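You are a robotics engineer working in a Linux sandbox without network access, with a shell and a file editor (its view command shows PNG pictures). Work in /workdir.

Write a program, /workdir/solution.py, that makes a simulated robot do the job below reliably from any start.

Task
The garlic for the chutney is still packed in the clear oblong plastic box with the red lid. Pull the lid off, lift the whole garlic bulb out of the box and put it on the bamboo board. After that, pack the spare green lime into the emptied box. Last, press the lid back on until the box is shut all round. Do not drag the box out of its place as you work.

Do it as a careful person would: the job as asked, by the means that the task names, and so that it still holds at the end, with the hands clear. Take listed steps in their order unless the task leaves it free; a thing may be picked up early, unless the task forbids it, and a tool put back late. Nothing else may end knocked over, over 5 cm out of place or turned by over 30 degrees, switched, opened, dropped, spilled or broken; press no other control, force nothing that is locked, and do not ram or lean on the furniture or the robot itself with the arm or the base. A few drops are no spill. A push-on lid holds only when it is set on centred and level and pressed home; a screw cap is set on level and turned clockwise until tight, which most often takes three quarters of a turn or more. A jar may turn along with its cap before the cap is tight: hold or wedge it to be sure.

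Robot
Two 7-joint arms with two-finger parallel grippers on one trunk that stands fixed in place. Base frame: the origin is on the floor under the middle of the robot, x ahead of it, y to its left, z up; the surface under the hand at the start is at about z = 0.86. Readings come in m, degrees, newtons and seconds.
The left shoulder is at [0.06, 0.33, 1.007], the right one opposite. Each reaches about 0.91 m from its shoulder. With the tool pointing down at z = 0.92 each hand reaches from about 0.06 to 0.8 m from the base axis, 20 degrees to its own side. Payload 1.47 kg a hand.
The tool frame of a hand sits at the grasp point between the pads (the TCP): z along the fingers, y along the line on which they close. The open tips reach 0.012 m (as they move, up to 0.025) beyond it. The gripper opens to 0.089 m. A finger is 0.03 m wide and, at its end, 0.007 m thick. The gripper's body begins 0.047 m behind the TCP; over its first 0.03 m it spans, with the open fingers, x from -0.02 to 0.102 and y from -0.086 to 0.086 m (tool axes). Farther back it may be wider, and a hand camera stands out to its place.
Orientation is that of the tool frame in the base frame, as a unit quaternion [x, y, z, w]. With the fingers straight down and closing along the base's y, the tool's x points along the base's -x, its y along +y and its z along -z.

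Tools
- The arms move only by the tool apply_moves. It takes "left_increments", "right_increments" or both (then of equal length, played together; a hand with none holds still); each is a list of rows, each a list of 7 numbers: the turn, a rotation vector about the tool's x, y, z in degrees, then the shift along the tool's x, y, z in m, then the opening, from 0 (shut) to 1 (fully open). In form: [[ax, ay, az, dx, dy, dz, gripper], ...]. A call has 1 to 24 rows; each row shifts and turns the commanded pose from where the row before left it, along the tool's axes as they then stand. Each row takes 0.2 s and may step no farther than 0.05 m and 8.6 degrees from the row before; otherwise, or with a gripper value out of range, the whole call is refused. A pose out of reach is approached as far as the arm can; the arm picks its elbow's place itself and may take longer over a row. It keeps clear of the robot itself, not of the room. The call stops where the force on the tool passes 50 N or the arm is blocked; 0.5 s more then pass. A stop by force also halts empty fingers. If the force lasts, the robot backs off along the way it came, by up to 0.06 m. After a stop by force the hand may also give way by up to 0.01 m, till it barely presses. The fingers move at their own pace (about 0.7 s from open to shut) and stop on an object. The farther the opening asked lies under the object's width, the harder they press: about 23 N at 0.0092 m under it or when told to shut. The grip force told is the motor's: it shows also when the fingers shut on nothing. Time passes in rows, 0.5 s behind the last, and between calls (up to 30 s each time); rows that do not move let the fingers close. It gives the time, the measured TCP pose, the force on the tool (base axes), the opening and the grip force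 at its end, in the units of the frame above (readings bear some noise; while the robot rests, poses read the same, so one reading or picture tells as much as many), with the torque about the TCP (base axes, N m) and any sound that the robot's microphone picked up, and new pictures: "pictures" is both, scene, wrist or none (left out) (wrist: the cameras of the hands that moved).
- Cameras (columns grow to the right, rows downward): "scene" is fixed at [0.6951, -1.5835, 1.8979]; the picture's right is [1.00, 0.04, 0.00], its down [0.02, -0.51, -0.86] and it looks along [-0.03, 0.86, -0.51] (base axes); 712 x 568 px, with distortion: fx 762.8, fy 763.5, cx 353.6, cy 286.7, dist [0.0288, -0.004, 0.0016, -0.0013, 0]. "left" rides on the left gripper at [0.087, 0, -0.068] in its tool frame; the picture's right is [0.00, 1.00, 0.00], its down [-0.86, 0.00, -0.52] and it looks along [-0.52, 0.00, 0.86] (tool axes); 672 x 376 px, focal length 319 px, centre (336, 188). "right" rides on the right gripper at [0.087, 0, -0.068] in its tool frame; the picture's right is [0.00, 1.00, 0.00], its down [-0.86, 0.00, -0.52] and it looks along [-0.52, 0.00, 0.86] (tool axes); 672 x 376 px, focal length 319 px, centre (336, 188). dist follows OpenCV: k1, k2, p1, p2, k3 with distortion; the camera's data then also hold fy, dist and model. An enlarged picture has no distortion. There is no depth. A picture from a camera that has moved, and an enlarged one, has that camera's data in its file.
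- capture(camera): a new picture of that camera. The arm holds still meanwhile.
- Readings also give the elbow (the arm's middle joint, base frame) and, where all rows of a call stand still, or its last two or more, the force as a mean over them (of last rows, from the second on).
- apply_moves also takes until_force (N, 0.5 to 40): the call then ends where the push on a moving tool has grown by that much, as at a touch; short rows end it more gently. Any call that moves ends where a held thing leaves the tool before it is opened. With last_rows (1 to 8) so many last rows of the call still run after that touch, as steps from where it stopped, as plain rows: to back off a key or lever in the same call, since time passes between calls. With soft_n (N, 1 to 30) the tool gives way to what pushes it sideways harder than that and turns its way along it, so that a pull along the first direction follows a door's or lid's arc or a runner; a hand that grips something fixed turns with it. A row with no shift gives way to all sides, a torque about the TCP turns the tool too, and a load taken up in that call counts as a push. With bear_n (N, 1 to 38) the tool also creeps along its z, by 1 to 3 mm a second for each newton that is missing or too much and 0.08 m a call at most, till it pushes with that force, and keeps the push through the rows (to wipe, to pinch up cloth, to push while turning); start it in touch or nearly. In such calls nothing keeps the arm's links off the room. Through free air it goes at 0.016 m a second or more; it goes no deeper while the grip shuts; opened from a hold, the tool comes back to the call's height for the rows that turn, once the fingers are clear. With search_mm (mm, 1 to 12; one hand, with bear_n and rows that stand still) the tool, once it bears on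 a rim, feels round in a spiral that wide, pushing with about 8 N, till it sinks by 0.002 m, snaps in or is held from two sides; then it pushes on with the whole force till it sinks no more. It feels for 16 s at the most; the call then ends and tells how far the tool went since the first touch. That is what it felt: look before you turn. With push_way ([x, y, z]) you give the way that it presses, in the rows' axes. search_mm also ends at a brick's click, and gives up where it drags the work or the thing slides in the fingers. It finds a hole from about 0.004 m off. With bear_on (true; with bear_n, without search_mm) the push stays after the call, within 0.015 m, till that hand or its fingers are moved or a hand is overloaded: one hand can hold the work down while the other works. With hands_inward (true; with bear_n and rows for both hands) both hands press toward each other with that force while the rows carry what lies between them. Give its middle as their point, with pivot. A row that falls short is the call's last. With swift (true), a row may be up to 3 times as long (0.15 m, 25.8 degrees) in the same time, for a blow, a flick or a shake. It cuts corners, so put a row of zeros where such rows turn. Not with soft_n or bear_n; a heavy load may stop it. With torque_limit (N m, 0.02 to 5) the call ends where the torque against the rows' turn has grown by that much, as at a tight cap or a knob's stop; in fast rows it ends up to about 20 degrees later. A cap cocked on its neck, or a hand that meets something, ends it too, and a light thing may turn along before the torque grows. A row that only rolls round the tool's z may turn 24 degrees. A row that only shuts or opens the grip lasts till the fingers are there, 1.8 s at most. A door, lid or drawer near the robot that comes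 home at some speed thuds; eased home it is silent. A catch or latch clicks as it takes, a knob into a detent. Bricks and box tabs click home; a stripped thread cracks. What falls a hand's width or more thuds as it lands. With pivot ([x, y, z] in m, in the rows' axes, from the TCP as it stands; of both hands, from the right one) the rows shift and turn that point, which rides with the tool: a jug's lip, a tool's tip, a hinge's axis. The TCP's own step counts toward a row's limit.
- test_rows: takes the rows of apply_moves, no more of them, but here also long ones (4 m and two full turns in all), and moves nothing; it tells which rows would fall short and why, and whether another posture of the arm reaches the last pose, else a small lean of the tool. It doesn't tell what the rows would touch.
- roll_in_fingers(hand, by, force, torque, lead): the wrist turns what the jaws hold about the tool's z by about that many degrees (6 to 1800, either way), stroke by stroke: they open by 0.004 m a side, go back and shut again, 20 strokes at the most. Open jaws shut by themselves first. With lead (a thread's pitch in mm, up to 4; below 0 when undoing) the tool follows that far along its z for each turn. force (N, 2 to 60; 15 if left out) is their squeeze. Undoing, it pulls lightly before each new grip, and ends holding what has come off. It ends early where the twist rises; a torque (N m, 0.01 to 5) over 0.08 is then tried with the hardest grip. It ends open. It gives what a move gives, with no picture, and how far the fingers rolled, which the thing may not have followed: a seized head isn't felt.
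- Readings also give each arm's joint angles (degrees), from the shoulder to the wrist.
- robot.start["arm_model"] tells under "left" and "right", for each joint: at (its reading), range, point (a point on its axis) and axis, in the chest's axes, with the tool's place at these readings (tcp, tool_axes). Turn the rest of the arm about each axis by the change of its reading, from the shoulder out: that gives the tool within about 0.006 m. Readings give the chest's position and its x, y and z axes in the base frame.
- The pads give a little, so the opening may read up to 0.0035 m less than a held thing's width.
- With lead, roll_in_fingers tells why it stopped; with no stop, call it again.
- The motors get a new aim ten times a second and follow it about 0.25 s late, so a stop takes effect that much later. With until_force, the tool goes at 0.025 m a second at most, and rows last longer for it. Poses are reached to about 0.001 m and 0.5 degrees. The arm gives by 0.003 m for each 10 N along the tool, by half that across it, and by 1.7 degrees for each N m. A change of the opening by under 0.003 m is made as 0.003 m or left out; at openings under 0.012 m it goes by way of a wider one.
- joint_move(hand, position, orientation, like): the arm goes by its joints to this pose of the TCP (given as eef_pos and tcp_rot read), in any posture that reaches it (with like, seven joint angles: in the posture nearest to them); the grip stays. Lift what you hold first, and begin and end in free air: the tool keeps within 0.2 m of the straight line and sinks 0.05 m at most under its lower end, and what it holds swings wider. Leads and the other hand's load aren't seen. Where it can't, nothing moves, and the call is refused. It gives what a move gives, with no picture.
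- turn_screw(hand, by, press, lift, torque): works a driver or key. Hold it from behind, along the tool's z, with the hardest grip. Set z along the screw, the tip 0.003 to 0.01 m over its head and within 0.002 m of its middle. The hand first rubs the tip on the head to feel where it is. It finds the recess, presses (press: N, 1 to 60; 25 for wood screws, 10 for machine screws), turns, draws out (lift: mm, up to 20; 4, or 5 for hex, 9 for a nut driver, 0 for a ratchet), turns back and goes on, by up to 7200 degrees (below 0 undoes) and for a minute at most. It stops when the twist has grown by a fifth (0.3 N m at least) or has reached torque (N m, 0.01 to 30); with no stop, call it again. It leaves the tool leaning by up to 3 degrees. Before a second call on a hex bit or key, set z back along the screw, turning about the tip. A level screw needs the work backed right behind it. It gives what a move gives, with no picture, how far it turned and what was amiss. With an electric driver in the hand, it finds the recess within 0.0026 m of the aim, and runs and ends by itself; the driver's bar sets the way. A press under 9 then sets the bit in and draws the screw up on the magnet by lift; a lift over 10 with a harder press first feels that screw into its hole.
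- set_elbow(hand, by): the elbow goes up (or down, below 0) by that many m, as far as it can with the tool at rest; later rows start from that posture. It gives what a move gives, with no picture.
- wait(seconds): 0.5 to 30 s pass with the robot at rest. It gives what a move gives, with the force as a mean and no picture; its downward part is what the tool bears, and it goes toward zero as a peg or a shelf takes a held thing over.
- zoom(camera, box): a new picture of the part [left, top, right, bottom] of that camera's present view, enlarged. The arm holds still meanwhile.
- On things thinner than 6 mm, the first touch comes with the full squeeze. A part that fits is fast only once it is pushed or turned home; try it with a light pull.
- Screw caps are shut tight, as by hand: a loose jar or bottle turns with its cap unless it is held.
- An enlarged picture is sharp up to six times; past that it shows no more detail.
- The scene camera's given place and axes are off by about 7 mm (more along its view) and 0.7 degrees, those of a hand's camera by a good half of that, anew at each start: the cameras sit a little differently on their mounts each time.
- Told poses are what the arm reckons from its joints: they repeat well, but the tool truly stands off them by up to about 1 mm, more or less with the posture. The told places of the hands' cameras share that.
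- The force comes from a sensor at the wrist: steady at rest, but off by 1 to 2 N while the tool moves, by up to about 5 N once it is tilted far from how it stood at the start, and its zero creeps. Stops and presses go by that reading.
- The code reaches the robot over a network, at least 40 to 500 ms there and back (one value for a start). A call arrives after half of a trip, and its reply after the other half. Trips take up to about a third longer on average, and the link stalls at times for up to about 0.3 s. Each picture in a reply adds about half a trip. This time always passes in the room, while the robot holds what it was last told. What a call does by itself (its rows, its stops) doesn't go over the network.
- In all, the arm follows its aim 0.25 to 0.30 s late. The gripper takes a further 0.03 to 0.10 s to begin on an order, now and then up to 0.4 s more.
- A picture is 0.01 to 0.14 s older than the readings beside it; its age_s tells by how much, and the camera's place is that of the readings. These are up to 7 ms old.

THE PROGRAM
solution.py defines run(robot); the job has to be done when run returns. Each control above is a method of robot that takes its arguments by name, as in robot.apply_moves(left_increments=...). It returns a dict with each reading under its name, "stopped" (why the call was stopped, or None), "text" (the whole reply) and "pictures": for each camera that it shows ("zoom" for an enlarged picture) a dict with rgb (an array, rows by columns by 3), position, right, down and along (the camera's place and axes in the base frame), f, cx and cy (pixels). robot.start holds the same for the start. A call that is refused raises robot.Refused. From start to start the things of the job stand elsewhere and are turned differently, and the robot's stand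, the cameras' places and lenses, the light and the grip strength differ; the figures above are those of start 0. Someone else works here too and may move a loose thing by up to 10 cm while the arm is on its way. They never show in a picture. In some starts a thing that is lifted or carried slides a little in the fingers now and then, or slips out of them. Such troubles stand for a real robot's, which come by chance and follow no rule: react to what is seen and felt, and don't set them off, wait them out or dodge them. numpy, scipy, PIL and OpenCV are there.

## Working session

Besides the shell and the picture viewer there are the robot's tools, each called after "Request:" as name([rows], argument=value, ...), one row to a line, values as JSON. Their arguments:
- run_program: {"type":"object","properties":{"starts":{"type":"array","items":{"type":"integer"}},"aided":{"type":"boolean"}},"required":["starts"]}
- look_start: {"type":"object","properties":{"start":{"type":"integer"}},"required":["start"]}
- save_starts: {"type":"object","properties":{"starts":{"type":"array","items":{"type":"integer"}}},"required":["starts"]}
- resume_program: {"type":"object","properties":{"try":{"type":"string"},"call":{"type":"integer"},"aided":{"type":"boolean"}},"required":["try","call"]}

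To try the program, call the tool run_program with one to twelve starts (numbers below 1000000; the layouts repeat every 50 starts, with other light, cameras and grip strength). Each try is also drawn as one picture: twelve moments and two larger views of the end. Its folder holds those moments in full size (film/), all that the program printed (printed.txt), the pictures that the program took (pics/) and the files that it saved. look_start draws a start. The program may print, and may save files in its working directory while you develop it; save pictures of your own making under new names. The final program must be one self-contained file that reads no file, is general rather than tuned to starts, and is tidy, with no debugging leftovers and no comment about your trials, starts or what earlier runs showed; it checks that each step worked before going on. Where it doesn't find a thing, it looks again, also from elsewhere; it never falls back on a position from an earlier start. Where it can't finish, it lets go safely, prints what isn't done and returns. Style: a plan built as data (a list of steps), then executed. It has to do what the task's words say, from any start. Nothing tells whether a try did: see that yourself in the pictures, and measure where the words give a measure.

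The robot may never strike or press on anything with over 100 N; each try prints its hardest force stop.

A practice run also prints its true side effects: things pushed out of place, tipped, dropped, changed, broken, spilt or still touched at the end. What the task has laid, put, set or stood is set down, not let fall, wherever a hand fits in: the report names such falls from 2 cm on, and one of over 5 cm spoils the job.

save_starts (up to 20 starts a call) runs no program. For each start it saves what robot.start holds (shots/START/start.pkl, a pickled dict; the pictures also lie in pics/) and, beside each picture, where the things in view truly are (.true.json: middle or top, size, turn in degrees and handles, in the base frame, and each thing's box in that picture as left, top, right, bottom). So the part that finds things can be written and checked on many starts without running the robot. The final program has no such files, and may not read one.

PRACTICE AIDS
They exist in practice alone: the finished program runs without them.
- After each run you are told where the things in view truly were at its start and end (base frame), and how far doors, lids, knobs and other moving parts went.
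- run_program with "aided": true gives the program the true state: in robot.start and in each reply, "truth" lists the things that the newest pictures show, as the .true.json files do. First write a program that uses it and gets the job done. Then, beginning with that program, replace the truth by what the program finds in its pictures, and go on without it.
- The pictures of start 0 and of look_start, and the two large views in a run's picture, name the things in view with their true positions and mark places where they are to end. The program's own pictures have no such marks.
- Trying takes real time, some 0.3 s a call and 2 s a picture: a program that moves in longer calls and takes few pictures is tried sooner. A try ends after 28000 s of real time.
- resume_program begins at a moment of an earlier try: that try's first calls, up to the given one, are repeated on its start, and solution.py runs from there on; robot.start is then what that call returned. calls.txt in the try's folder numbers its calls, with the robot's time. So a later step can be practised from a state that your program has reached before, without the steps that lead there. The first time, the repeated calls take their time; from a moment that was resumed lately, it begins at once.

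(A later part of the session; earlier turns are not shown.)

```bash
cd /workdir && ls && cat mk.sh && wc -l src/*.py && cat src/a_see.py
```

```text
e1.py
e2.py
e3.py
e4.py
e5.py
e6.py
e7.py
e8.py
e9.py
elb.py
ev.py
geo.py
kin.py
lib.py
logm.py
m.png
m0.png
m1.png
m2.png
mk.sh
mkinj.py
mont.py
p1.py
picks.py
pics
runs
shots
show.sh
solution.py
src
src_v1
start0
t1.py
tab.py
v1.py
v10.py
v2.py
v3.py
v4.py
v5.py
v6.py
v7.py
v8.py
v9.py
vis0.py
x.npy
#!/bin/bash
cd /workdir
if [ $# -eq 0 ]; then cat src/a_see.py src/b_arm.py src/c_job.py | grep -v '# DEV$' > solution.py; else cat src/a_see.py src/b_arm.py src/c_job.py "$@" > solution.py; fi
python -c "import ast;ast.parse(open('solution.py').read())"; python -m pyflakes solution.py 2>/dev/null; wc -l solution.py
  344 src/a_see.py
  157 src/b_arm.py
  518 src/c_job.py
   75 src/dev.py
   59 src/inj.py
   57 src/inj_body.py
   18 src/x1.py
   36 src/x2.py
   23 src/x3.py
 1287 total
"""Open the food box, swap the garlic in it for the lime, and shut it again.

The left hand steadies the box and moves the food; the right hand handles the lid. Each hand
measures with its own camera just before it acts. Lengths are in m, angles in degrees and forces
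in N; poses are 4 x 4 matrices in the base frame.
"""
import re
from collections import namedtuple

import cv2
import numpy as np
from scipy import ndimage
from scipy.spatial.transform import Rotation

COUNTER = 0.86                  # height of the counter
BOARD_THICKNESS = 0.018
BOX_FLOOR = 0.004
LID_HALF = (0.0847, 0.0487)     # half the lid's length and width
LID_SHUT = 0.0595               # the lid's middle over the counter, on the box
LID_LYING = 0.018               # and when it lies on the counter
RIM_HALF = (0.0805, 0.0445)     # half the length and width of the box's rim
RIM_CORNER = 0.025
RIM_HEIGHT = 0.058
FULL_OPENING = 0.089


class Setback(Exception):
    """Something did not go as meant; the step may be tried again."""


# ---------------------------------------------------------------- geometry

def shift(x=0.0, y=0.0, z=0.0):
    pose = np.eye(4)
    pose[:3, 3] = x, y, z
    return pose


def turn(x=0.0, y=0.0, z=0.0):
    pose = np.eye(4)
    pose[:3, :3] = Rotation.from_rotvec([x, y, z], degrees=True).as_matrix()
    return pose


def lean(heading, tilt):
    """Fingers down, the camera on the side of the heading, the fingers tilted toward it."""
    return turn(z=heading) @ turn(y=-tilt) @ turn(x=180)


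def hinge(point, axis, angle):
    """A turn about an axis through this point."""
    return shift(*point) @ turn(*np.multiply(axis, angle)) @ shift(*np.negative(point))


def nudge(six):
    """The pose for a shift (three numbers) and a turn (three more)."""
    return shift(*six[:3]) @ turn(*six[3:])


def between(first, second):
    """The second pose as seen from the first."""
    return np.linalg.inv(first) @ second


def carry(pose, points):
    return np.asarray(points) @ pose[:3, :3].T + pose[:3, 3]


def place_of(pose):
    return pose[:3, 3].copy()


def turn_of(pose):
    return Rotation.from_matrix(pose[:3, :3]).as_rotvec(degrees=True)


def heading_of(pose):
    return np.degrees(np.arctan2(pose[1, 0], pose[0, 0]))


def tilt_of(pose):
    return np.degrees(np.arccos(min(1.0, abs(pose[2, 2]))))


def gap(first, second):
    """How far apart two poses are: the distance and the angle."""
    step = between(first, second)
    return np.linalg.norm(place_of(step)), np.linalg.norm(turn_of(step))


def ring(half_length, half_width, radius, height=0.0):
    """The corner points of a level rounded rectangle, counterclockwise."""
    angle = np.linspace(0, np.pi / 2, 10)
    arc = np.stack([half_length - radius * (1 - np.cos(angle)),
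                    half_width - radius * (1 - np.sin(angle)), np.full(10, height)], axis=1)
    return np.concatenate([arc, arc[::-1] * [-1, 1, 1], arc * [-1, -1, 1], arc[::-1] * [1, -1, 1]])


def outside(points, hull_of):
    """How far 2D points lie outside the convex hull of others (below 0: inside)."""
    corners = hull_of[cv2.convexHull(hull_of.astype(np.float32), returnPoints=False)[:, 0]]
    sides = np.roll(corners, -1, axis=0) - corners
    normals = sides[:, ::-1] * [1, -1] / np.linalg.norm(sides, axis=1, keepdims=True)
    return (points @ normals.T - (normals * corners).sum(axis=1)).max(axis=-1)


def best_fit(misses, spread, scales=(20, 10, 5, 2.5, 1.2, 0.7, 0.7)):
    """Robust least squares for numbers that are expected to lie within `spread` of zero."""
    spread = np.asarray(spread, float)
    unit, x = np.eye(len(spread)), np.zeros(len(spread))
    for scale in np.repeat(scales, 2):
        miss = misses(x * spread)
        slope = np.stack([misses((x + 1e-3 * e) * spread) - miss for e in unit], axis=1) / 1e-3
        weighted = slope.T * 0.3 / (1 + (miss / scale) ** 2)
        x -= np.linalg.solve(weighted @ slope + unit, weighted @ miss + x)
    return x * spread


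# ---------------------------------------------------------------- seeing

class View:
    """A picture with its camera's pose; `mount` corrects the pose that was told."""

    def __init__(self, picture, mount=np.eye(4)):
        self.rgb = cv2.GaussianBlur(np.asarray(picture["rgb"], np.float32), (0, 0), 0.8) + 1
        told = np.eye(4)
        told[:3] = np.transpose([picture[key] for key in ("right", "down", "along", "position")])
        self.pose = told @ mount
        self.focal = np.array([picture["f"], picture.get("fy", picture["f"])])
        self.centre = np.array([picture["cx"], picture["cy"]]) - 0.5

    def pixels(self, points, mount=np.eye(4)):
        seen = carry(np.linalg.inv(self.pose @ mount), points)
        return self.centre + self.focal * seen[..., :2] / np.maximum(seen[..., 2:], 0.01)

    def rays(self, pixels):
        flat = (np.asarray(pixels, float) - self.centre) / self.focal
        rays = np.column_stack([flat, np.ones(len(flat))]) @ self.pose[:3, :3].T
        return rays / np.linalg.norm(rays, axis=1, keepdims=True)

    def hits(self, rays, height):
        """Where the rays meet the level plane at this height."""
        eye = place_of(self.pose)
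        return eye + rays * (height - eye[2]) / np.minimum(rays[..., 2:], -0.05)

    def colours(self, points):
        """The picture's colour at each of a 2D array of points; black where out of view."""
        pixels = self.pixels(points).astype(np.float32)
        return cv2.remap(self.rgb, pixels, None, cv2.INTER_LINEAR, borderValue=(1, 1, 1))

    def from_above(self, frame, reach, cell):
        """The xy plane of a frame as a square map: its cells' places and colours."""
        steps = np.arange(-round(reach / cell), round(reach / cell) + 1) * cell
        x, y = np.meshgrid(steps, steps)
        places = carry(frame, np.stack([x, y, 0 * x], axis=-1))
        return places, self.colours(places)

    def grey(self):
        """The colour in which this camera shows the grey counter."""
        sample = self.rgb[::4, ::4].reshape(-1, 3)
        plain = (sample.min(axis=1) > 0.75 * sample.max(axis=1)) & (sample.max(axis=1) > 60)
        return np.median(sample[plain] if plain.any() else sample, axis=0)


def is_red(rgb):
    r, g, b = cv2.split(rgb)
    return (r - 2 * g + b > 0.18 * r + 20) & (g - b < 0.2 * (r - b))


def is_green(view):
    r, g, b = cv2.split(view.rgb / view.grey())
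    return (g > 0.93 * r) & (b < 0.66 * g) & (g > 0.2)


def is_cream(view):
    r, g, b = cv2.split(view.rgb / view.grey())
    cream = (b < 0.95 * r) & (b > 0.62 * r) & (g > 0.8 * r) & (g < 1.01 * r) & (r > 0.7)
    return ndimage.binary_propagation(ndimage.binary_erosion(cream & (r > 1.15)), mask=cream)


def is_bamboo(rgb):
    r, g, b = cv2.split(rgb)
    return (b < 0.7 * r) & (g - b > 0.38 * (r - b)) & (g - b < 0.8 * (r - b)) & (r > 60)


def is_bare(rgb, grey):
    """Where a map shows nothing but the counter: no colour, no deep shade and no edges."""
    tint = np.log(rgb / grey)
    shade = cv2.GaussianBlur(tint.mean(axis=2), (0, 0), 0.7)
    edges = cv2.morphologyEx(shade, cv2.MORPH_GRADIENT, disc(1))
    return (np.ptp(tint, axis=2) < 0.2) & (abs(shade) < 0.6) & (edges < 0.17)


def disc(radius):
    return cv2.getStructuringElement(cv2.MORPH_ELLIPSE, (2 * radius + 1, 2 * radius + 1))


def patches(mask, trim=1):
    """The outlines of a mask's patches, without specks and threads."""
    mask = cv2.morphologyEx(mask.astype(np.uint8), cv2.MORPH_OPEN, disc(trim))
    outlines = cv2.findContours(mask, cv2.RETR_EXTERNAL, cv2.CHAIN_APPROX_NONE)[0]
    return [outline[:, 0] for outline in outlines if len(outline) > 20]


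def in_work_area(place):
    return 0.12 < place[0] < 0.9 and abs(place[1]) < 0.62


Ball = namedtuple("Ball", "name colour radius middle")     # middle: its height over its floor
GARLIC = Ball("garlic", is_cream, 0.026, 0.020)
LIME = Ball("lime", is_green, 0.025, 0.024)


def spot_ball(view, ball, floor_at):
    """The middle of the round thing of this colour and size, or None."""
    best, least = None, 0.35
    for outline in patches(ball.colour(view), trim=2):
        rays = view.rays(outline)
        middle = rays.mean(axis=0)
        across = np.linalg.svd(middle[None])[2][1:]
        shape = (rays @ across.T / (rays @ middle)[:, None] * np.linalg.norm(middle) * 1000)
        hull = cv2.convexHull(shape.astype(np.float32))
        moments, circle = cv2.moments(hull), cv2.minEnclosingCircle(hull)[1]
        area = moments["m00"]
        if area < 0.55 * np.pi * circle ** 2 or area < 1:
            continue
        ray = middle / np.linalg.norm(middle) + [moments["m10"], moments["m01"]] @ across / area / 1000
        place = view.hits(ray, COUNTER + ball.middle)
        place = view.hits(ray, floor_at(place) + ball.middle)
        radius = np.sqrt(area / np.pi) / 1000 * np.linalg.norm(place - place_of(view.pose))
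        hollow = 1 - cv2.contourArea(shape.astype(np.float32)) / area
        doubt = abs(np.log(radius / ball.radius)) + hollow / 2
        if doubt < least and in_work_area(place):
            best, least = place, doubt
    return best


LID_BODY = np.concatenate([ring(*LID_HALF, 0.03, -0.0092), ring(*LID_HALF, 0.03, 0.0053),
                           ring(LID_HALF[0] - 0.0027, LID_HALF[1] - 0.0027, 0.0273, 0.0071)])
LID_TAB = np.array([[0.085, y, z] for y in (-0.026, 0.026) for z in (-0.018, 0.008)])
LidFit = namedtuple("LidFit", "pose mount")
Spotted = namedtuple("Spotted", "pose area")


def spot_lid(view, height):
    """The largest red thing that may be the lid, with its rough pose at this height, or None."""
    found = []
    for outline in patches(is_red(view.rgb)):
        flat = view.hits(view.rays(outline), height)[:, :2].astype(np.float32)
        middle, sides, angle = cv2.minAreaRect(flat)
        area = cv2.contourArea(flat)
        if area > 1.6 * LID_HALF[0] * LID_HALF[1] and max(sides) < 0.3 and in_work_area(middle):
            angle = (angle + 90 * (sides[1] > sides[0]) + 90) % 180 - 90
            found.append(Spotted(shift(*middle, height) @ turn(z=angle), area))
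    return max(found, key=lambda spotted: spotted.area, default=None)


def lid_edge(view, guess):
    """Points on the edge of the red patch that lies where the lid is expected, to part of a pixel."""
    expected = view.pixels(carry(guess, LID_BODY))
    outline = max(patches(is_red(view.rgb)), default=None,
                  key=lambda outline: np.sum(outside(outline, expected) < 30))
    if outline is None or outside(outline, expected).min() > 30:
        raise Setback("the lid is not in view")
    r, g, b = cv2.split(view.rgb)
    red, window = r - 2 * g + b, disc(3)
    most, least = cv2.dilate(red, window), cv2.erode(red, window)
    level = red - (most + least) / 2
    usable = cv2.polylines(np.zeros(r.shape, np.uint8), [outline], True, 1, 5) > 0
    usable &= (least < 0.35 * most) & (cv2.erode(r, window) > 0.4 * view.grey()[0])
    usable[:3] = usable[-3:] = usable[:, :3] = usable[:, -3:] = False
    points = []
    for axis, step in ((1, [1, 0]), (0, [0, 1])):
        beyond = np.roll(level, -1, axis)
        y, x = np.nonzero((level * beyond < 0) & usable)
        share = level[y, x] / (level - beyond)[y, x]
        points.append(np.column_stack([x, y]) + np.outer(share, step))
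    points = np.concatenate(points)
    if len(points) < 100:
        raise Setback("too little of the lid is in view")
    points = points[np.argsort(np.arctan2(*(points - outline.mean(axis=0)).T))]
    return points[::len(points) // 250 + 1]


def fit_lid(views, guess, spread, mount_spread=(0,) * 6):
    """Fits the lid's pose, and the camera's mount if asked, to its edge in all of the views."""
    def misses(x):
        body, mount = carry(guess @ nudge(x[:6]), LID_BODY), nudge(x[6:])
        return [outside(edge, view.pixels(body, mount)) for view, edge in zip(views, edges)]

    def off_the_tabs(view, edge, x):
        pose, mount = guess @ nudge(x[:6]), nudge(x[6:])
        tabs = [view.pixels(carry(pose, LID_TAB * [side, 1, 1]), mount) for side in (1, -1)]
        return edge[np.min([outside(edge, tab) for tab in tabs], axis=0) > 3]

    edges = [lid_edge(view, guess) for view in views]
    x = best_fit(lambda x: np.concatenate(misses(x)), [*spread, *mount_spread])
    edges = [off_the_tabs(view, edge, x) for view, edge in zip(views, edges)]
    x = best_fit(lambda x: np.concatenate(misses(x)), [*spread, *mount_spread])
    global DBG; DBG = [round(float(np.median(abs(miss))), 2) for miss in misses(x)]  # DEV
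    if not all(len(miss) > 30 and np.median(abs(miss)) < 1.2 for miss in misses(x)):
        raise Setback("the lid's outline does not fit; it may have moved")
    return LidFit(guess @ nudge(x[:6]), nudge(x[6:]))


def rim_points():
    """Evenly spaced points round the box's rim, and the way outward at each."""
    corners = ring(*RIM_HALF, RIM_CORNER, RIM_HEIGHT)
    corners = np.vstack([corners, corners[:1]])
    length = np.r_[0, np.cumsum(np.linalg.norm(np.diff(corners, axis=0), axis=1))]
    along = np.linspace(0, length[-1], 160, endpoint=False)
    points = np.column_stack([np.interp(along, length, column) for column in corners.T])
    outward = np.cross(np.roll(points, -1, axis=0) - np.roll(points, 1, axis=0), [0, 0, 1])
    return points, outward / np.linalg.norm(outward, axis=1, keepdims=True)


def fit_box(view, guess):
    """The open box's pose, from its rim: a pale band against the counter. None if not seen."""
    def paleness(poses, stride, inner, outer):
        """For each pose, how clearly the rim is brighter inside its edge than beyond."""
        inside, beyond = (view.colours((points + way * outward)[::stride] @ poses[:, :3, :3].swapaxes(1, 2)
                                       + poses[:, None, :3, 3])[..., 2] for way in (-inner, outer))
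        return np.mean(np.tanh(np.log(inside / beyond) / 0.1) * (np.minimum(inside, beyond) > dark), 1)

    def band(poses, stride=1):
        return paleness(poses, stride, 0.002, 0.003) + 0.5 * paleness(poses, stride, 0.002, -0.009)

    def search(around, reach, cell, angles, score):
        steps = np.arange(-round(reach / cell), round(reach / cell) + 1) * cell
        offsets = np.array([shift(x, y) for x in steps for y in steps])
        poses = np.array([around @ offsets @ turn(z=angle) for angle in angles])
        scores = np.array([score(some) for some in poses])
        return poses.reshape(-1, 4, 4)[scores.argmax()], scores.max()

    points, outward = rim_points()
    dark = 0.45 * view.grey()[2]
    for reach, angle, stride in ((0.012, 6, 1), (0.12, 42, 4)):
        box, _ = search(guess, reach, 0.003, range(-angle, angle + 1, 3), lambda poses: band(poses, stride))
        box, clearness = search(box, 0.003, 0.001, range(-2, 3), band)
        box, _ = search(box, 0.0015, 0.00025, np.linspace(-1, 1, 9), lambda poses: paleness(poses, 1, 0.001, 0.001))
        global DBG; DBG = round(float(clearness), 2), round(float(_), 2)  # DEV
        if clearness > 0.6:
            return box
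    return None
```

```bash
cd /workdir && cat src/b_arm.py
```

```text
# ---------------------------------------------------------------- moving

CRUISE = COUNTER + 0.13         # height of an empty hand on its way
CLEAR = COUNTER + 0.074         # and of the lowest point of a load
LENS = shift(0.087, 0, -0.068) @ turn(y=-31) @ turn(z=90)      # the camera in the tool's frame
REST = {"left": (0.53, 0.29, COUNTER + 0.25),                  # stretched, the elbow off the wall
        "right": (0.45, -0.36, COUNTER + 0.25)}
REST_POSTURE = np.array([5, 0, 0, 90, 0, 90, 5])               # left arm, elbow up
HOLD_POSTURE = np.array([55, 15, 10, 140, -105, 70, 155])      # left arm, hand nearly level

Load = namedtuple("Load", "taken_at hang")      # hang: how far it reaches under the tool


class Arm:
    """One arm, moved by poses. It keeps track of its aim and its load, and notes what it hears."""

    def __init__(self, robot, name, sounds):
        self.robot, self.name, self.sounds = robot, name, sounds
        self.side = 1 if name == "left" else -1
        self.shoulder = np.array([0.06, 0.33 * self.side, 1.007])
        self.reply = robot.start
        self.aim = self.pose()
        self.grip = 1.0
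        self.mount = np.eye(4)
        self.load = None

    def pose(self):
        pose = shift(*self.reply[f"{self.name}_eef_pos"])
        pose[:3, :3] = Rotation.from_quat(self.reply[f"{self.name}_tcp_rot"]).as_matrix()
        return pose

    def width(self):
        return self.reply[f"{self.name}_width"]

    def reaches(self, pose):
        """Whether the wrist joint comes within the arm's length of the shoulder."""
        x, y, z = carry(np.linalg.inv(pose @ shift(z=-0.247)), self.shoulder)
        return np.hypot(np.hypot(x, y) - 0.076, z) < 0.635

    def call(self, control, **arguments):
        try:
            self.reply = control(**arguments)
        except self.robot.Refused as refusal:
            raise Setback(f"the {self.name} arm refused: {refusal}") from None
        for line in self.reply["text"].splitlines():
            self.sounds += re.findall("snap|pop", line) if line.startswith("heard") else []

    def rows(self, poses, pace):
        rows, last = [], self.aim
        for pose in poses:
            distance, angle = gap(last, pose)
            count = int(np.ceil(max(distance / pace, angle / 8) - 1e-3))
            step = between(last, pose)
            spin, slide = turn_of(step) / max(count, 1), place_of(step) / max(count, 1)
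            for _ in range(count):
                rows.append([*spin.tolist(), *slide.tolist(), self.grip])
                slide = slide @ turn(*spin)[:3, :3]
            last = pose if count else last
        return rows

    def move(self, *poses, grip=None, pace=0.04, rest=0, touch=None):
        """Goes straight through the poses. With `touch`, tells whether that force ended it."""
        self.grip = self.grip if grip is None else float(grip)
        rows = self.rows(poses, pace) + [[0.0] * 6 + [self.grip]] * rest
        options = {"until_force": touch} if touch else {}
        for first in range(0, len(rows), 24):
            self.call(self.robot.apply_moves,
                      **{f"{self.name}_increments": rows[first:first + 24]}, **options)
            stopped, short = self.reply["stopped"], "out of reach" in self.reply["text"]
            if stopped or short:
                self.aim = self.pose()
            if stopped and "left the tool" in stopped:
                self.load = None
                raise Setback(f"the load slipped out of the {self.name} hand")
            if stopped and touch and "force" in stopped:
                return True
            if stopped or (short and gap(self.aim, poses[-1])[0] > 0.01):
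                raise Setback(f"the {self.name} hand did not get there: {stopped or 'out of reach'}")
        self.aim = poses[-1] if poses and rows and not short else self.aim
        return False

    def feel(self, pose, force=2.5, pace=0.003):
        """Goes slowly toward the pose and tells whether something was touched on the way."""
        return self.move(pose, pace=pace, touch=force)

    def raised(self, pose):
        """The pose, brought up to the height at which hand and load clear what is on the counter."""
        return shift(z=max(0, (CLEAR + self.load.hang if self.load else CRUISE) - pose[2, 3])) @ pose

    def travel(self, pose, grip=None, rest=0):
        """Goes up to a clear height, across, and down to the pose."""
        way = [self.raised(self.aim), self.raised(pose)]
        if abs(heading_of(self.aim) - heading_of(pose)) > 150:
            way.insert(1, shift(*(place_of(way[0]) + place_of(way[1])) / 2) @ lean(0, 15))
        self.move(*way, pose, grip=grip, pace=0.025 if self.load else 0.04, rest=rest)

    def swing(self, pose, posture):
        """Goes by the joints, to arrive in the posture nearest to the one given."""
        self.call(self.robot.joint_move, hand=self.name, position=place_of(pose).tolist(),
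                  orientation=Rotation.from_matrix(pose[:3, :3]).as_quat().tolist(),
                  like=[float(angle) for angle in posture])
        self.aim = self.pose()
        if gap(self.aim, pose)[0] > 0.01:
            raise Setback(f"the {self.name} arm did not get there")

    def park(self):
        """Goes to rest high up on its own side."""
        home = shift(*REST[self.name]) @ lean(0, 0)
        if gap(self.aim, home)[0] > 0.02:
            self.move(shift(z=max(0, CRUISE + 0.05 - self.aim[2, 3])) @ self.aim)
            self.swing(home, REST_POSTURE * [self.side, 1, self.side, 1, self.side, 1, self.side])

    def view(self):
        return View(self.robot.capture(camera=self.name)["pictures"][self.name], self.mount)

    def look_at(self, place, heading=0, distance=0.28):
        """A view of the place with the fingers open, leaning as far as the reach calls for."""
        away = (place - self.shoulder) * [1, 1, 0]
        reach = np.linalg.norm(away)
        upright = lean(heading, 5 if heading else np.clip((reach - 0.38) * 115, -5, 45))
        upright = shift(*(place - carry(upright @ LENS, [0, -0.12 * distance, distance]))) @ upright
        for angle in (0, 8, 16, 24):
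            pose = hinge(place, np.cross(away / reach, [0, 0, 1]), angle) @ upright
            if self.reaches(pose):
                self.travel(pose, grip=1, rest=2)
                return self.view()
        raise Setback(f"the {self.name} hand can't look there")

    def grasp(self, narrowest, widest):
        """Shuts the fingers and makes sure that something of the right width is between them."""
        self.move(grip=0, rest=3)
        if not narrowest < self.width() < widest:
            raise Setback(f"the {self.name} hand shut to {self.width():.3f} m")

    def release(self, back=0.1):
        """Opens the fingers a little, and draws them back."""
        self.load = None
        self.move(grip=min(1, (1.25 * self.width() + 0.007) / FULL_OPENING), rest=3)
        self.move(self.aim @ shift(z=-back), pace=0.02, rest=2)

    def set_down(self, pose, early=0.02):
        """Lowers the load till it rests, which it should with the hand at this pose, and lets go."""
        self.travel(self.raised(shift(z=0.015) @ pose))
        if not self.feel(shift(z=-0.02) @ pose, pace=0.004) or self.aim[2, 3] > pose[2, 3] + early:
            raise Setback("the load did not come to rest at the height expected")
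        self.release()

    def let_go(self):
        """Puts any load back where it came from, and takes the hand out of the way."""
        if self.load:
            self.set_down(self.load.taken_at, early=0.04)
        elif self.aim[2, 3] < CRUISE - 0.005:
            self.move(self.aim @ shift(z=-0.006 * (self.width() < 0.005)))
            self.release(back=0.06)
        self.park()
```

```bash
cd /workdir && cat src/c_job.py
```

```text
# ---------------------------------------------------------------- the job

SEAT = shift(z=LID_SHUT)        # the shut lid in the box's frame, which lies on the counter
LID_OUTLINE = ring(*LID_HALF, 0.03)
PINCH = (0.0425, 0.0285)        # the tool beside and over the lid's middle, pinching its raised rim
LID_PLAY = 0.0005               # between the lid and the box's rim, on each side
LOOKOUTS = ((0, 0), (-0.03, 0.27), (0.2, 0.03), (0, -0.22), (0.17, 0.27), (0.2, -0.22), (-0.12, 0.1))


def hand_points(opening):
    """Corner points of the hand in the tool's frame, with the fingers this far apart."""
    finger = np.array([[x, opening / 2 + y, z + 0.18 * (0.08 - opening)] for x in (-0.016, 0.016)
                       for y, z in ((0, 0.016), (0.01, 0.016), (0.002, -0.01), (0.022, -0.01),
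                                    (0.035, -0.03))])
    body = [[x, y, -0.047] for x in (-0.02, 0.102) for y in (0, 0.086)] + [[-0.057, 0.03, -0.089]]
    half = np.vstack([finger, body])
    return np.vstack([half, half * [1, -1, 1]])


class Job:
    """The steps of the job, their checks, and what has been seen so far."""

    def __init__(self, robot):
        self.robot = robot
        self.sounds = ["snap"]          # the lid snaps on and pops off; it is on at first
        self.left, self.right = Arm(robot, "left", self.sounds), Arm(robot, "right", self.sounds)
        self.box = self.lid = None      # poses
        self.board = None               # outline
        self.seen = {}                  # the last known place of each thing
        self.holding_box = False
        self.retries = 0                # of the present step; each one looks from elsewhere
        self.bumps = 0                  # grasps that met something; the next one comes another way

    # -- finding things

    def arm_for(self, place):
        """The arm for work at this place, with the other one out of its way."""
        arm = self.left if place[1] > self.seen["box"][1] - 0.12 else self.right
        return self.alone(arm)

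    def alone(self, arm):
        (self.right if arm is self.left else self.left).park()
        return arm

    def search(self, name, spot):
        """Looks for a thing, first where it was last seen and then from one lookout after another."""
        last = self.seen.get(name, self.seen["box"])
        lookouts = [self.seen["box"] * [1, 1, 0] + [x, y, COUNTER] for x, y in LOOKOUTS]
        for place in sorted(lookouts, key=lambda place: np.linalg.norm(place - last)):
            try:
                found = spot(self.arm_for(place).look_at(place, distance=0.34))
            except Setback as setback:
                print(f"Looking for the {name}: {setback}")
                continue
            if found is not None:
                return found
        raise Setback(f"the {name} was not found")

    def floor_at(self, place):
        if self.box is not None and self.inside_box(place):
            return COUNTER + BOX_FLOOR
        if self.board is not None and outside(place[:2], self.board) < 0:
            return COUNTER + BOARD_THICKNESS
        if self.lid is not None and self.lid[2, 3] < COUNTER + 0.025:
            if outside(place[:2], carry(self.lid, LID_OUTLINE)[:, :2]) < 0:
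                return self.lid[2, 3] + 0.004
        return COUNTER

    def inside_box(self, place):
        return outside(place[:2], carry(self.box, LID_OUTLINE)[:, :2]) < -0.01

    def away_from_box(self, place, within):
        """The level way off the box, for a place beside it and this near its rim; else zeros."""
        local, core = carry(np.linalg.inv(self.box), place)[:2], np.subtract(RIM_HALF, RIM_CORNER)
        way = self.box[:3, :2] @ (local - np.clip(local, -core, core))
        distance = np.linalg.norm(way)
        return way / distance if 0.01 < distance - RIM_CORNER < within else np.zeros(3)

    def spot(self, view, ball):
        place = spot_ball(view, ball, self.floor_at)
        if place is not None:
            self.seen[ball.name] = place
        return place

    def find_ball(self, ball):
        return self.search(ball.name, lambda view: self.spot(view, ball))

    def sight_lid(self, arm):
        """A view of the whole lid from this arm, and the lid's rough pose."""
        for attempt in range(3):
            place = self.seen["lid"]
            view = self.alone(arm).look_at(place, distance=0.25)
            spotted = spot_lid(view, place[2])
            if spotted is None:
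                spotted = self.search("lid", lambda view: spot_lid(view, place[2]))
            self.seen["lid"] = place_of(spotted.pose)
            if np.linalg.norm(self.seen["lid"] - place) < 0.025:
                return view, spotted.pose
        raise Setback("the lid does not stay in view")

    def locate_lid(self):
        """Finds how the lid lies, from two sides. Gives the arm that looked, which is to handle it."""
        arm = self.left if self.seen["lid"][1] > self.seen["box"][1] + 0.05 else self.right
        view, guess = self.sight_lid(arm)
        side = -1 if guess[1, 3] < self.seen["box"][1] - 0.05 else 1      # not across the box
        heading = side * (70, 50, 90)[self.retries % 3]
        views = [view, arm.look_at(place_of(guess), heading, distance=0.22)]
        lid = fit_lid(views, guess, [0.02, 0.02, 0.03, 15, 15, 10]).pose
        if tilt_of(lid) < 2.6:
            lid = fit_lid(views, shift(z=lid[2, 3] - guess[2, 3]) @ guess, [0.02, 0.02, 0.01, 0, 0, 10]).pose
        self.note_lid(lid)
        return arm

    def note_lid(self, pose):
        self.lid, self.seen["lid"] = pose, place_of(pose)

    def note_box(self, pose):
        """Takes note of the box's pose, and tells whether that is far from what it was."""
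        moved = self.box is not None and gap(pose, self.box)[0] > 0.008
        self.box, self.seen["box"] = pose, place_of(pose)
        return moved

    def find_box(self):
        return self.search("box", lambda view: fit_box(view, self.box))

    def locate_box(self, view):
        """Finds the open box in this view, or else wherever it is."""
        box = fit_box(view, self.box)
        self.note_box(self.find_box() if box is None else box)

    def aim_at_box(self, arm, viewpoint):
        """With a load in hand, measures the open box from a pose in its frame; follows it if need be."""
        for attempt in range(3):
            arm.travel(self.box @ viewpoint, rest=2)
            box = fit_box(arm.view(), self.box)
            if box is None:
                arm.let_go()
                self.note_box(self.find_box())
                break
            if not self.note_box(box):
                return
        raise Setback("the box was not where it had been")

    def board_spot(self, view):
        """The nearest spot on the board that is well away from its edge and from what is on it."""
        top = shift(*self.seen["board"][:2], COUNTER + BOARD_THICKNESS)
        places, colours = view.from_above(top, 0.45, 0.005)
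        bamboo = is_bamboo(colours)
        outline = max(patches(bamboo), key=cv2.contourArea, default=None)
        if outline is None or cv2.contourArea(outline) * 0.005 ** 2 < 0.02:
            return None
        self.board = places[outline[:, 1], outline[:, 0], :2]
        inward = -outside(places[..., :2], self.board)
        clutter = ndimage.binary_opening(~bamboo & (inward > 0.01))
        room = ndimage.distance_transform_edt(~clutter) * 0.005 if clutter.any() else inward * 0 + 1
        for needed in (0.11, 0.09, 0.07):
            spots = places[(inward > 0.055) & (room > needed)]
            if len(spots):
                return spots[np.linalg.norm(spots - self.left.shoulder, axis=1).argmin()]
        return None

    def free_spot(self, arm, wish, half_length, half_width):
        """The pose nearest to the wish at which a rectangle of this size lies on bare counter."""
        view = self.alone(arm).look_at(place_of(wish), distance=0.34)
        places, colours = view.from_above(wish, 0.25, 0.005)
        bare = is_bare(colours, view.grey())
        bare &= outside(places[..., :2], carry(self.box, LID_OUTLINE)[:, :2]) > 0.03
        size = (2 * round(half_width / 0.005) + 1, 2 * round(half_length / 0.005) + 1)
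        spots = places[ndimage.minimum_filter(bare, size, mode="constant")]
        global DBG; DBG = colours, bare  # DEV
        if not len(spots):
            raise Setback("no free spot on the counter was found")
        spot = spots[np.linalg.norm(spots - place_of(wish), axis=1).argmin()]
        return shift(*(spot - place_of(wish))) @ wish

    def survey(self):
        """Finds the box by its lid, and from views all round it how each camera really sits."""
        views = [View(picture) for picture in self.robot.start["pictures"].values()]
        if "lid" not in self.seen:
            spotted = [spot for view in views if (spot := spot_lid(view, COUNTER + LID_SHUT))]
            whole = 3.7 * LID_HALF[0] * LID_HALF[1]
            best = min(spotted, key=lambda spot: abs(spot.area - whole), default=None)
            self.seen["lid"] = place_of(best.pose) if best else np.array([0.5, 0, COUNTER + LID_SHUT])
            self.seen["box"] = self.seen["lid"]
            for view in views:
                self.spot(view, LIME)
        self.left.park()
        self.right.park()
        for arm in (self.right, self.left):
            arm.mount = np.eye(4)
            view, guess = self.sight_lid(arm)
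            views = [view] + [arm.look_at(place_of(guess), heading, 0.2) for heading in (80, -80)]
            lid, arm.mount = fit_lid(views, guess, [0.02, 0.02, 0, 0, 0, 5], [0.004] * 3 + [0.4] * 3)
            self.note_lid(lid)
            self.note_box(lid @ np.linalg.inv(SEAT))

    def cameras_agree(self):
        """Whether the corrections of both cameras are no greater than a mount can call for."""
        return all(np.linalg.norm(place_of(arm.mount)) < 0.02 for arm in (self.left, self.right))

    # -- the garlic and the lime

    def grasps(self, arm, ball, place):
        """Tool poses that take the ball at this place, the most promising first."""
        if self.inside_box(place):
            x, y, _ = carry(np.linalg.inv(self.box), place)
            return [self.box @ shift(np.clip(x, -limit, limit), np.clip(y, -0.012, 0.012), 0.029)
                    @ lean(90, 0) for limit in (0.022, 0.012, 0.03)]
        middle = shift(*place[:2], self.floor_at(place) + 0.024)
        sideways = abs(place[1] - self.box[1, 3])
        if sideways > 0.28:
            # Far to the side a wall may be near: reach out, with the hand's bulk toward the box.
            heading = np.interp(sideways, (0.42, 0.46), (72, 90))
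            ways = [(heading, 40), (heading - 15, 45), (heading + 15, 45)]
        else:
            ways = [(heading, tilt) for tilt in (0, 20, 35) for heading in (90, 60, 30, 0, -30, -60)]
        poses = [middle @ lean(heading * arm.side, tilt) @ shift(aside, 0, -0.005 - tilt / 2e4)
                 for aside in (0, 0.007, -0.007) for heading, tilt in ways]
        poses = [pose for pose in poses if arm.reaches(pose) and arm.reaches(pose @ shift(z=-0.1))]
        if not poses:
            raise Setback(f"the {ball.name} is out of reach")
        lid = carry(self.lid, LID_OUTLINE)
        return sorted(poses, key=lambda pose: -min(self.clearance(pose, 0.08, lid), 0.008))

    def clearance(self, pose, opening, *rims):
        """How far the hand, coming to the pose, stays from the box, the board and other things' rims."""
        points = np.concatenate([carry(pose @ shift(z=-back), hand_points(opening))
                                 for back in (0, 0.015, 0.03)])
        blocks = [(rim[:, :2], rim[:, 2].max() + 0.009) for rim in rims]
        blocks.append((carry(self.box, ring(*RIM_HALF, RIM_CORNER))[:, :2], COUNTER + RIM_HEIGHT))
        if self.board is not None:
            blocks.append((self.board, COUNTER + BOARD_THICKNESS))
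        return min(np.maximum(outside(points[:, :2], outline), 2 * (points[:, 2] - top)).min()
                   for outline, top in blocks)

    def take(self, ball, place):
        """Picks the ball up, following it if it is no longer where it was seen. Gives the arm."""
        for attempt in range(4):
            arm = self.arm_for(place)
            choices = self.grasps(arm, ball, place)
            grasp = choices[self.bumps % len(choices)]
            arm.travel(grasp @ shift(z=-0.1), grip=0.9, rest=2)
            view, before = arm.view(), place
            if self.inside_box(place):
                self.locate_box(view)
            place = self.spot(view, ball)
            if place is None:
                place = self.find_ball(ball)
            elif np.linalg.norm(place - before) < 0.012:
                break
        else:
            raise Setback(f"the {ball.name} does not stay in one place")
        choices = self.grasps(arm, ball, place)
        grasp = min(choices[self.bumps % len(choices):], key=lambda pose: gap(pose, grasp)[1] // 5)
        arm.move(grasp @ shift(z=-0.065))
        if arm.feel(grasp, force=3.5, pace=0.005) and gap(arm.aim, grasp)[0] > 0.008:
            self.bumps += 1
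            raise Setback(f"the fingers met something on their way to the {ball.name}")
        arm.grasp(0.035, 0.068)
        arm.load, self.bumps = Load(arm.aim, 0.036), 0
        rise = arm.raised(arm.aim)[2, 3] - arm.aim[2, 3]
        away = self.away_from_box(place, 0.06)
        way = 0.4 * away + [0, 0, 1] if away.any() else arm.aim[:3, 2] / arm.aim[2, 2]
        arm.move(shift(*rise * way) @ arm.aim, pace=0.015)
        return arm

    def lay(self, arm, ball, spot):
        """Sets the ball down on this spot, leaning the hand outward no more than the reach needs."""
        outward = np.degrees(np.arctan2(*(spot - arm.shoulder)[1::-1]))
        for tilt in range(0, 50, 5):
            pose = shift(*spot) @ shift(z=0.028) @ lean(outward, tilt)
            if arm.reaches(arm.raised(pose)) and arm.reaches(pose @ shift(z=-0.1)):
                arm.set_down(pose)
                self.seen[ball.name] = place_of(pose)
                return
        raise Setback(f"the spot for the {ball.name} is out of reach")

    def unpack_garlic(self):
        self.seen.setdefault("board", carry(self.box, [0.2, 0, 0]))
        spot = self.seen["board"] = self.search("board", self.board_spot)
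        self.note_box(self.find_box())
        self.lay(self.take(GARLIC, self.find_ball(GARLIC)), GARLIC, spot)

    def garlic_is_on_board(self):
        def on_board(view):
            self.board_spot(view)
            return self.spot(view, GARLIC)
        return outside(self.search("garlic", on_board)[:2], self.board) < -0.025

    def pack_lime(self):
        arm = self.take(LIME, self.find_ball(LIME))
        self.aim_at_box(arm, shift(y=-0.01, z=0.125) @ lean(90, 0))
        arm.set_down(self.box @ shift(z=BOX_FLOOR + 0.028) @ lean(90, 0))
        self.seen["lime"] = place_of(self.box)

    def lime_is_in_box(self):
        def in_box(view):
            self.locate_box(view)
            return self.spot(view, LIME)
        return self.inside_box(self.search("lime", in_box))

    # -- the lid

    def clear_way(self):
        """Moves the lime aside if it lies where the hand has to go to hold the box."""
        place = self.find_ball(LIME)
        x, y, _ = carry(np.linalg.inv(self.box), place)
        if -0.35 < x < 0.03 and abs(y) < 0.125:
            spot = self.free_spot(self.left, self.box @ shift(-0.04, 0.21), 0.06, 0.05)
            self.lay(self.take(LIME, place), LIME, place_of(spot))

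    def hold_box(self):
        """Takes the near end of the box in the left hand, below the lid."""
        arm, self.holding_box = self.alone(self.left), True
        arm.swing(self.box @ shift(-0.14, 0, 0.14) @ lean(0, 68), HOLD_POSTURE)
        arm.move(self.box @ shift(-0.14, 0, 0.1) @ lean(0, 68), grip=1, rest=2)
        lid = fit_lid([arm.view()], self.box @ SEAT, [0.01, 0.01, 0, 0, 0, 5]).pose
        if self.note_box(lid @ np.linalg.inv(SEAT)):
            raise Setback("the box has moved")
        way = [self.box @ shift(x, 0, z) @ lean(0, 68) for x, z in ((-0.115, 0.028), (-0.058, 0.0255))]
        if arm.move(*way, pace=0.005, touch=4):
            raise Setback("the left hand met something on its way to the box")
        arm.grasp(0.07, 0.085)

    def release_box(self):
        if self.holding_box:
            arm = self.left
            arm.move(grip=1, rest=3)
            x, _, z = place_of(between(self.box, arm.aim))
            back = shift(*self.box[:3, 0] * min(0, -0.125 - x)) @ arm.aim
            arm.move(back, shift(z=max(0, 0.16 - z)) @ back, pace=0.02)
            self.holding_box = False
            arm.park()

    def pinches(self, arm, along=0.0):
        """Tool poses on the lid that pinch its rim: on the side away from the arm, and on the near side."""
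        return [shift(along, side * PINCH[0], PINCH[1]) @ lean(0, 0) for side in (-arm.side, arm.side)]

    def room_for(self, arm, pinch):
        pose = self.lid @ pinch
        over_counter = carry(pose, hand_points(0.036))[:, 2].min() - COUNTER
        return min(self.clearance(pose, 0.036), over_counter) if arm.reaches(pose @ shift(z=-0.03)) else -1

    def come_to_lid(self, arm, grasp, grip):
        """Stops just short of a pose on the lid, and gives the lid's pose as seen from there."""
        arm.travel(self.lid @ grasp @ shift(z=-0.03), grip=grip, rest=3)
        lid = fit_lid([arm.view()], self.lid, [0.01, 0.01, 0.0005, 0.2, 0.2, 5]).pose
        if gap(lid, self.lid)[0] > 0.008:
            raise Setback("the lid has moved")
        return lid

    def take_lid(self, arm, pinch):
        """Pinches the lid and lifts it. Gives the lid's pose in the tool's frame."""
        lid, heard = self.come_to_lid(arm, pinch, grip=0.4), len(self.sounds)
        arm.move(lid @ pinch @ shift(z=-0.008), pace=0.02)
        if not arm.feel(lid @ pinch @ shift(z=0.008), force=2, pace=0.002):
            raise Setback("the lid was not felt")
        arm.move(arm.aim @ shift(z=-0.0008))
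        arm.grasp(0.008, 0.017)
        if "snap" in self.sounds[heard:] and not self.holding_box:
            raise Setback("the lid has snapped onto the box")
        arm.load, held = Load(arm.aim, 0.048), between(arm.pose(), lid)
        away = self.away_from_box(place_of(lid), 0.07)
        arm.move(shift(*0.015 * away) @ shift(z=0.024) @ arm.aim, pace=0.002)
        return self.lid_in_hand(arm, held)

    def lid_in_hand(self, arm, held):
        """Where the lid sits in the tool's frame now."""
        tool = arm.pose()
        lid = fit_lid([arm.view()], tool @ held, [0.004, 0.002, 0.001, 2, 3, 1]).pose
        if gap(lid, tool @ held)[0] > 0.012:
            raise Setback("the lid did not come along")
        return between(tool, lid)

    def lid_spot(self, arm):
        spot = self.free_spot(arm, self.box @ shift(-0.025, 0.155 * arm.side), 0.1, 0.062)
        return spot @ shift(z=LID_LYING)

    def lay_lid(self, arm, spot, held):
        self.note_lid(spot)
        arm.set_down(spot @ np.linalg.inv(held))

    def move_lid_aside(self, arm):
        """Takes a loose lid by the side where there is more room, and lays it beside the box."""
        spot = self.lid_spot(arm)
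        pinch = max(self.pinches(arm), key=lambda pinch: self.room_for(arm, pinch))
        self.lay_lid(arm, spot, self.take_lid(arm, pinch))

    def is_seated(self, lid):
        return abs(lid[2, 3] - COUNTER - LID_SHUT) < 0.0033 and tilt_of(lid) < 2.6

    def lies_aside(self, lid):
        apart = outside(carry(lid, LID_OUTLINE)[:, :2], carry(self.box, LID_OUTLINE)[:, :2]).min()
        return lid[2, 3] < COUNTER + LID_LYING + 0.006 and tilt_of(lid) < 8 and apart > 0.003

    def open_box(self):
        arm = self.locate_lid()
        if self.is_seated(self.lid):
            self.note_box(shift(*self.lid[:2, 3], COUNTER) @ turn(z=heading_of(self.lid)))
            spot = self.lid_spot(self.right)
            self.clear_way()
            self.hold_box()
            self.lay_lid(self.right, spot, self.take_lid(self.right, self.pinches(self.right, -0.035)[1]))
            self.release_box()
        elif not self.lies_aside(self.lid):
            self.move_lid_aside(arm)

    def lid_is_aside(self):
        self.locate_lid()
        return self.lies_aside(self.lid)

    def set_lid_on(self):
        arm = self.locate_lid()
        if self.is_seated(self.lid):
            return
        if self.room_for(arm, self.pinches(arm)[0]) < 0.004:
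            self.move_lid_aside(arm)
            arm = self.locate_lid()
        held = self.take_lid(arm, self.pinches(arm)[0])
        for attempt in range(3):
            self.aim_at_box(arm, shift(0, 0.085 * arm.side, 0.125) @ lean(0, 0))
            self.note_lid(self.box @ SEAT)
            arm.travel(self.lid @ shift(z=0.033) @ np.linalg.inv(held), rest=2)
            held = self.lid_in_hand(arm, held)
            if self.work_lid_on(arm, held):
                return arm.release(back=0.04)
        raise Setback("the lid caught on the rim")

    def work_lid_on(self, arm, held):
        """Gets first the lid's end tabs and then its skirt over the rim. Tells whether nothing caught.

        Each time one side is dipped outside the rim and drawn snug against it, which takes the light
        box along by a hair; the other side then clears the rim as the lid comes level.
        """
        def tool(aside, height, slant):
            dipped = hinge(edge, np.cross([0, 0, 1], outward), slant)
            return self.lid @ shift(*aside * outward) @ shift(z=height) @ dipped @ np.linalg.inv(held)

        for outward, edge, above, height, slant in (
                (np.array([-1, 0, 0]), [-0.082, 0, -0.014], 0.026, 0.0145, 3.2),
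                (np.array([0, -arm.side, 0]), [0, -0.046 * arm.side, -0.005], 0.0135, 0.0055, 5.5)):
            arm.move(tool(0.003, above, slant), pace=0.004)
            if arm.feel(tool(0.003, height, slant), force=3, pace=0.0015):
                return False
            arm.move(tool(-0.002, height, slant), pace=0.001)
            arm.move(*[tool(-0.002, height, slant * share) for share in (0.75, 0.5, 0.25, 0)], rest=1)
            self.note_lid(self.lid @ shift(*(LID_PLAY - 0.002) * outward))
        return True

    def lid_is_seated(self):
        self.locate_lid()
        return self.is_seated(self.lid)

    def press_lid(self):
        """Presses on the middle of the lid with the shut fingers, in one firm stroke."""
        arm = self.alone(self.right)
        lid = self.come_to_lid(arm, shift(z=PINCH[1]) @ lean(0, 0), grip=0)
        touch = shift(*lid[:2, 3], COUNTER + LID_SHUT + PINCH[1]) @ lean(heading_of(lid), 0)
        arm.move(shift(z=0.004) @ touch, pace=0.013)
        arm.move(shift(z=-0.021) @ touch, pace=0.02, rest=3)
        arm.move(shift(z=0.05) @ touch, pace=0.02)

    def box_is_shut(self):
        return self.lid_is_seated() and self.sounds[-1] == "snap"

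    def withdraw(self):
        """Lets go of everything, safely, and takes both hands out of the way."""
        for action in (self.right.let_go, self.release_box, self.left.let_go):
            for attempt in range(3):
                try:
                    action()
                    break
                except Setback as setback:
                    print(f"While letting go: {setback}")


# ---------------------------------------------------------------- the plan

Step = namedtuple("Step", "words action check back")       # back: steps to go back on a failure
PLAN = [
    Step("find the box", Job.survey, Job.cameras_agree, 0),
    Step("pull the lid off", Job.open_box, Job.lid_is_aside, 0),
    Step("put the garlic on the board", Job.unpack_garlic, Job.garlic_is_on_board, 0),
    Step("pack the lime into the box", Job.pack_lime, Job.lime_is_in_box, 0),
    Step("set the lid on the box", Job.set_lid_on, Job.lid_is_seated, 0),
    Step("press the lid home", Job.press_lid, Job.box_is_shut, 1),
]
TRIES = 10


def carry_out(job, step):
    """Does one step and tells whether its check then holds."""
    try:
        step.action(job)
        if step.check(job):
            print(f"Done: {step.words}")
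            return True
        print(f"Not yet done: {step.words} (the check does not hold)")
    except Setback as setback:
        print(f"Not yet done: {step.words} ({setback})")
        job.withdraw()
    return False


def run(robot):
    job, index, failures = Job(robot), 0, [0] * len(PLAN)
    while index < len(PLAN) and max(failures) < TRIES:
        job.retries = failures[index]
        if carry_out(job, PLAN[index]):
            index += 1
        else:
            failures[index] += 1
            index -= PLAN[index].back
    job.withdraw()
    for step in PLAN[index:]:
        print(f"NOT DONE: {step.words}")
```

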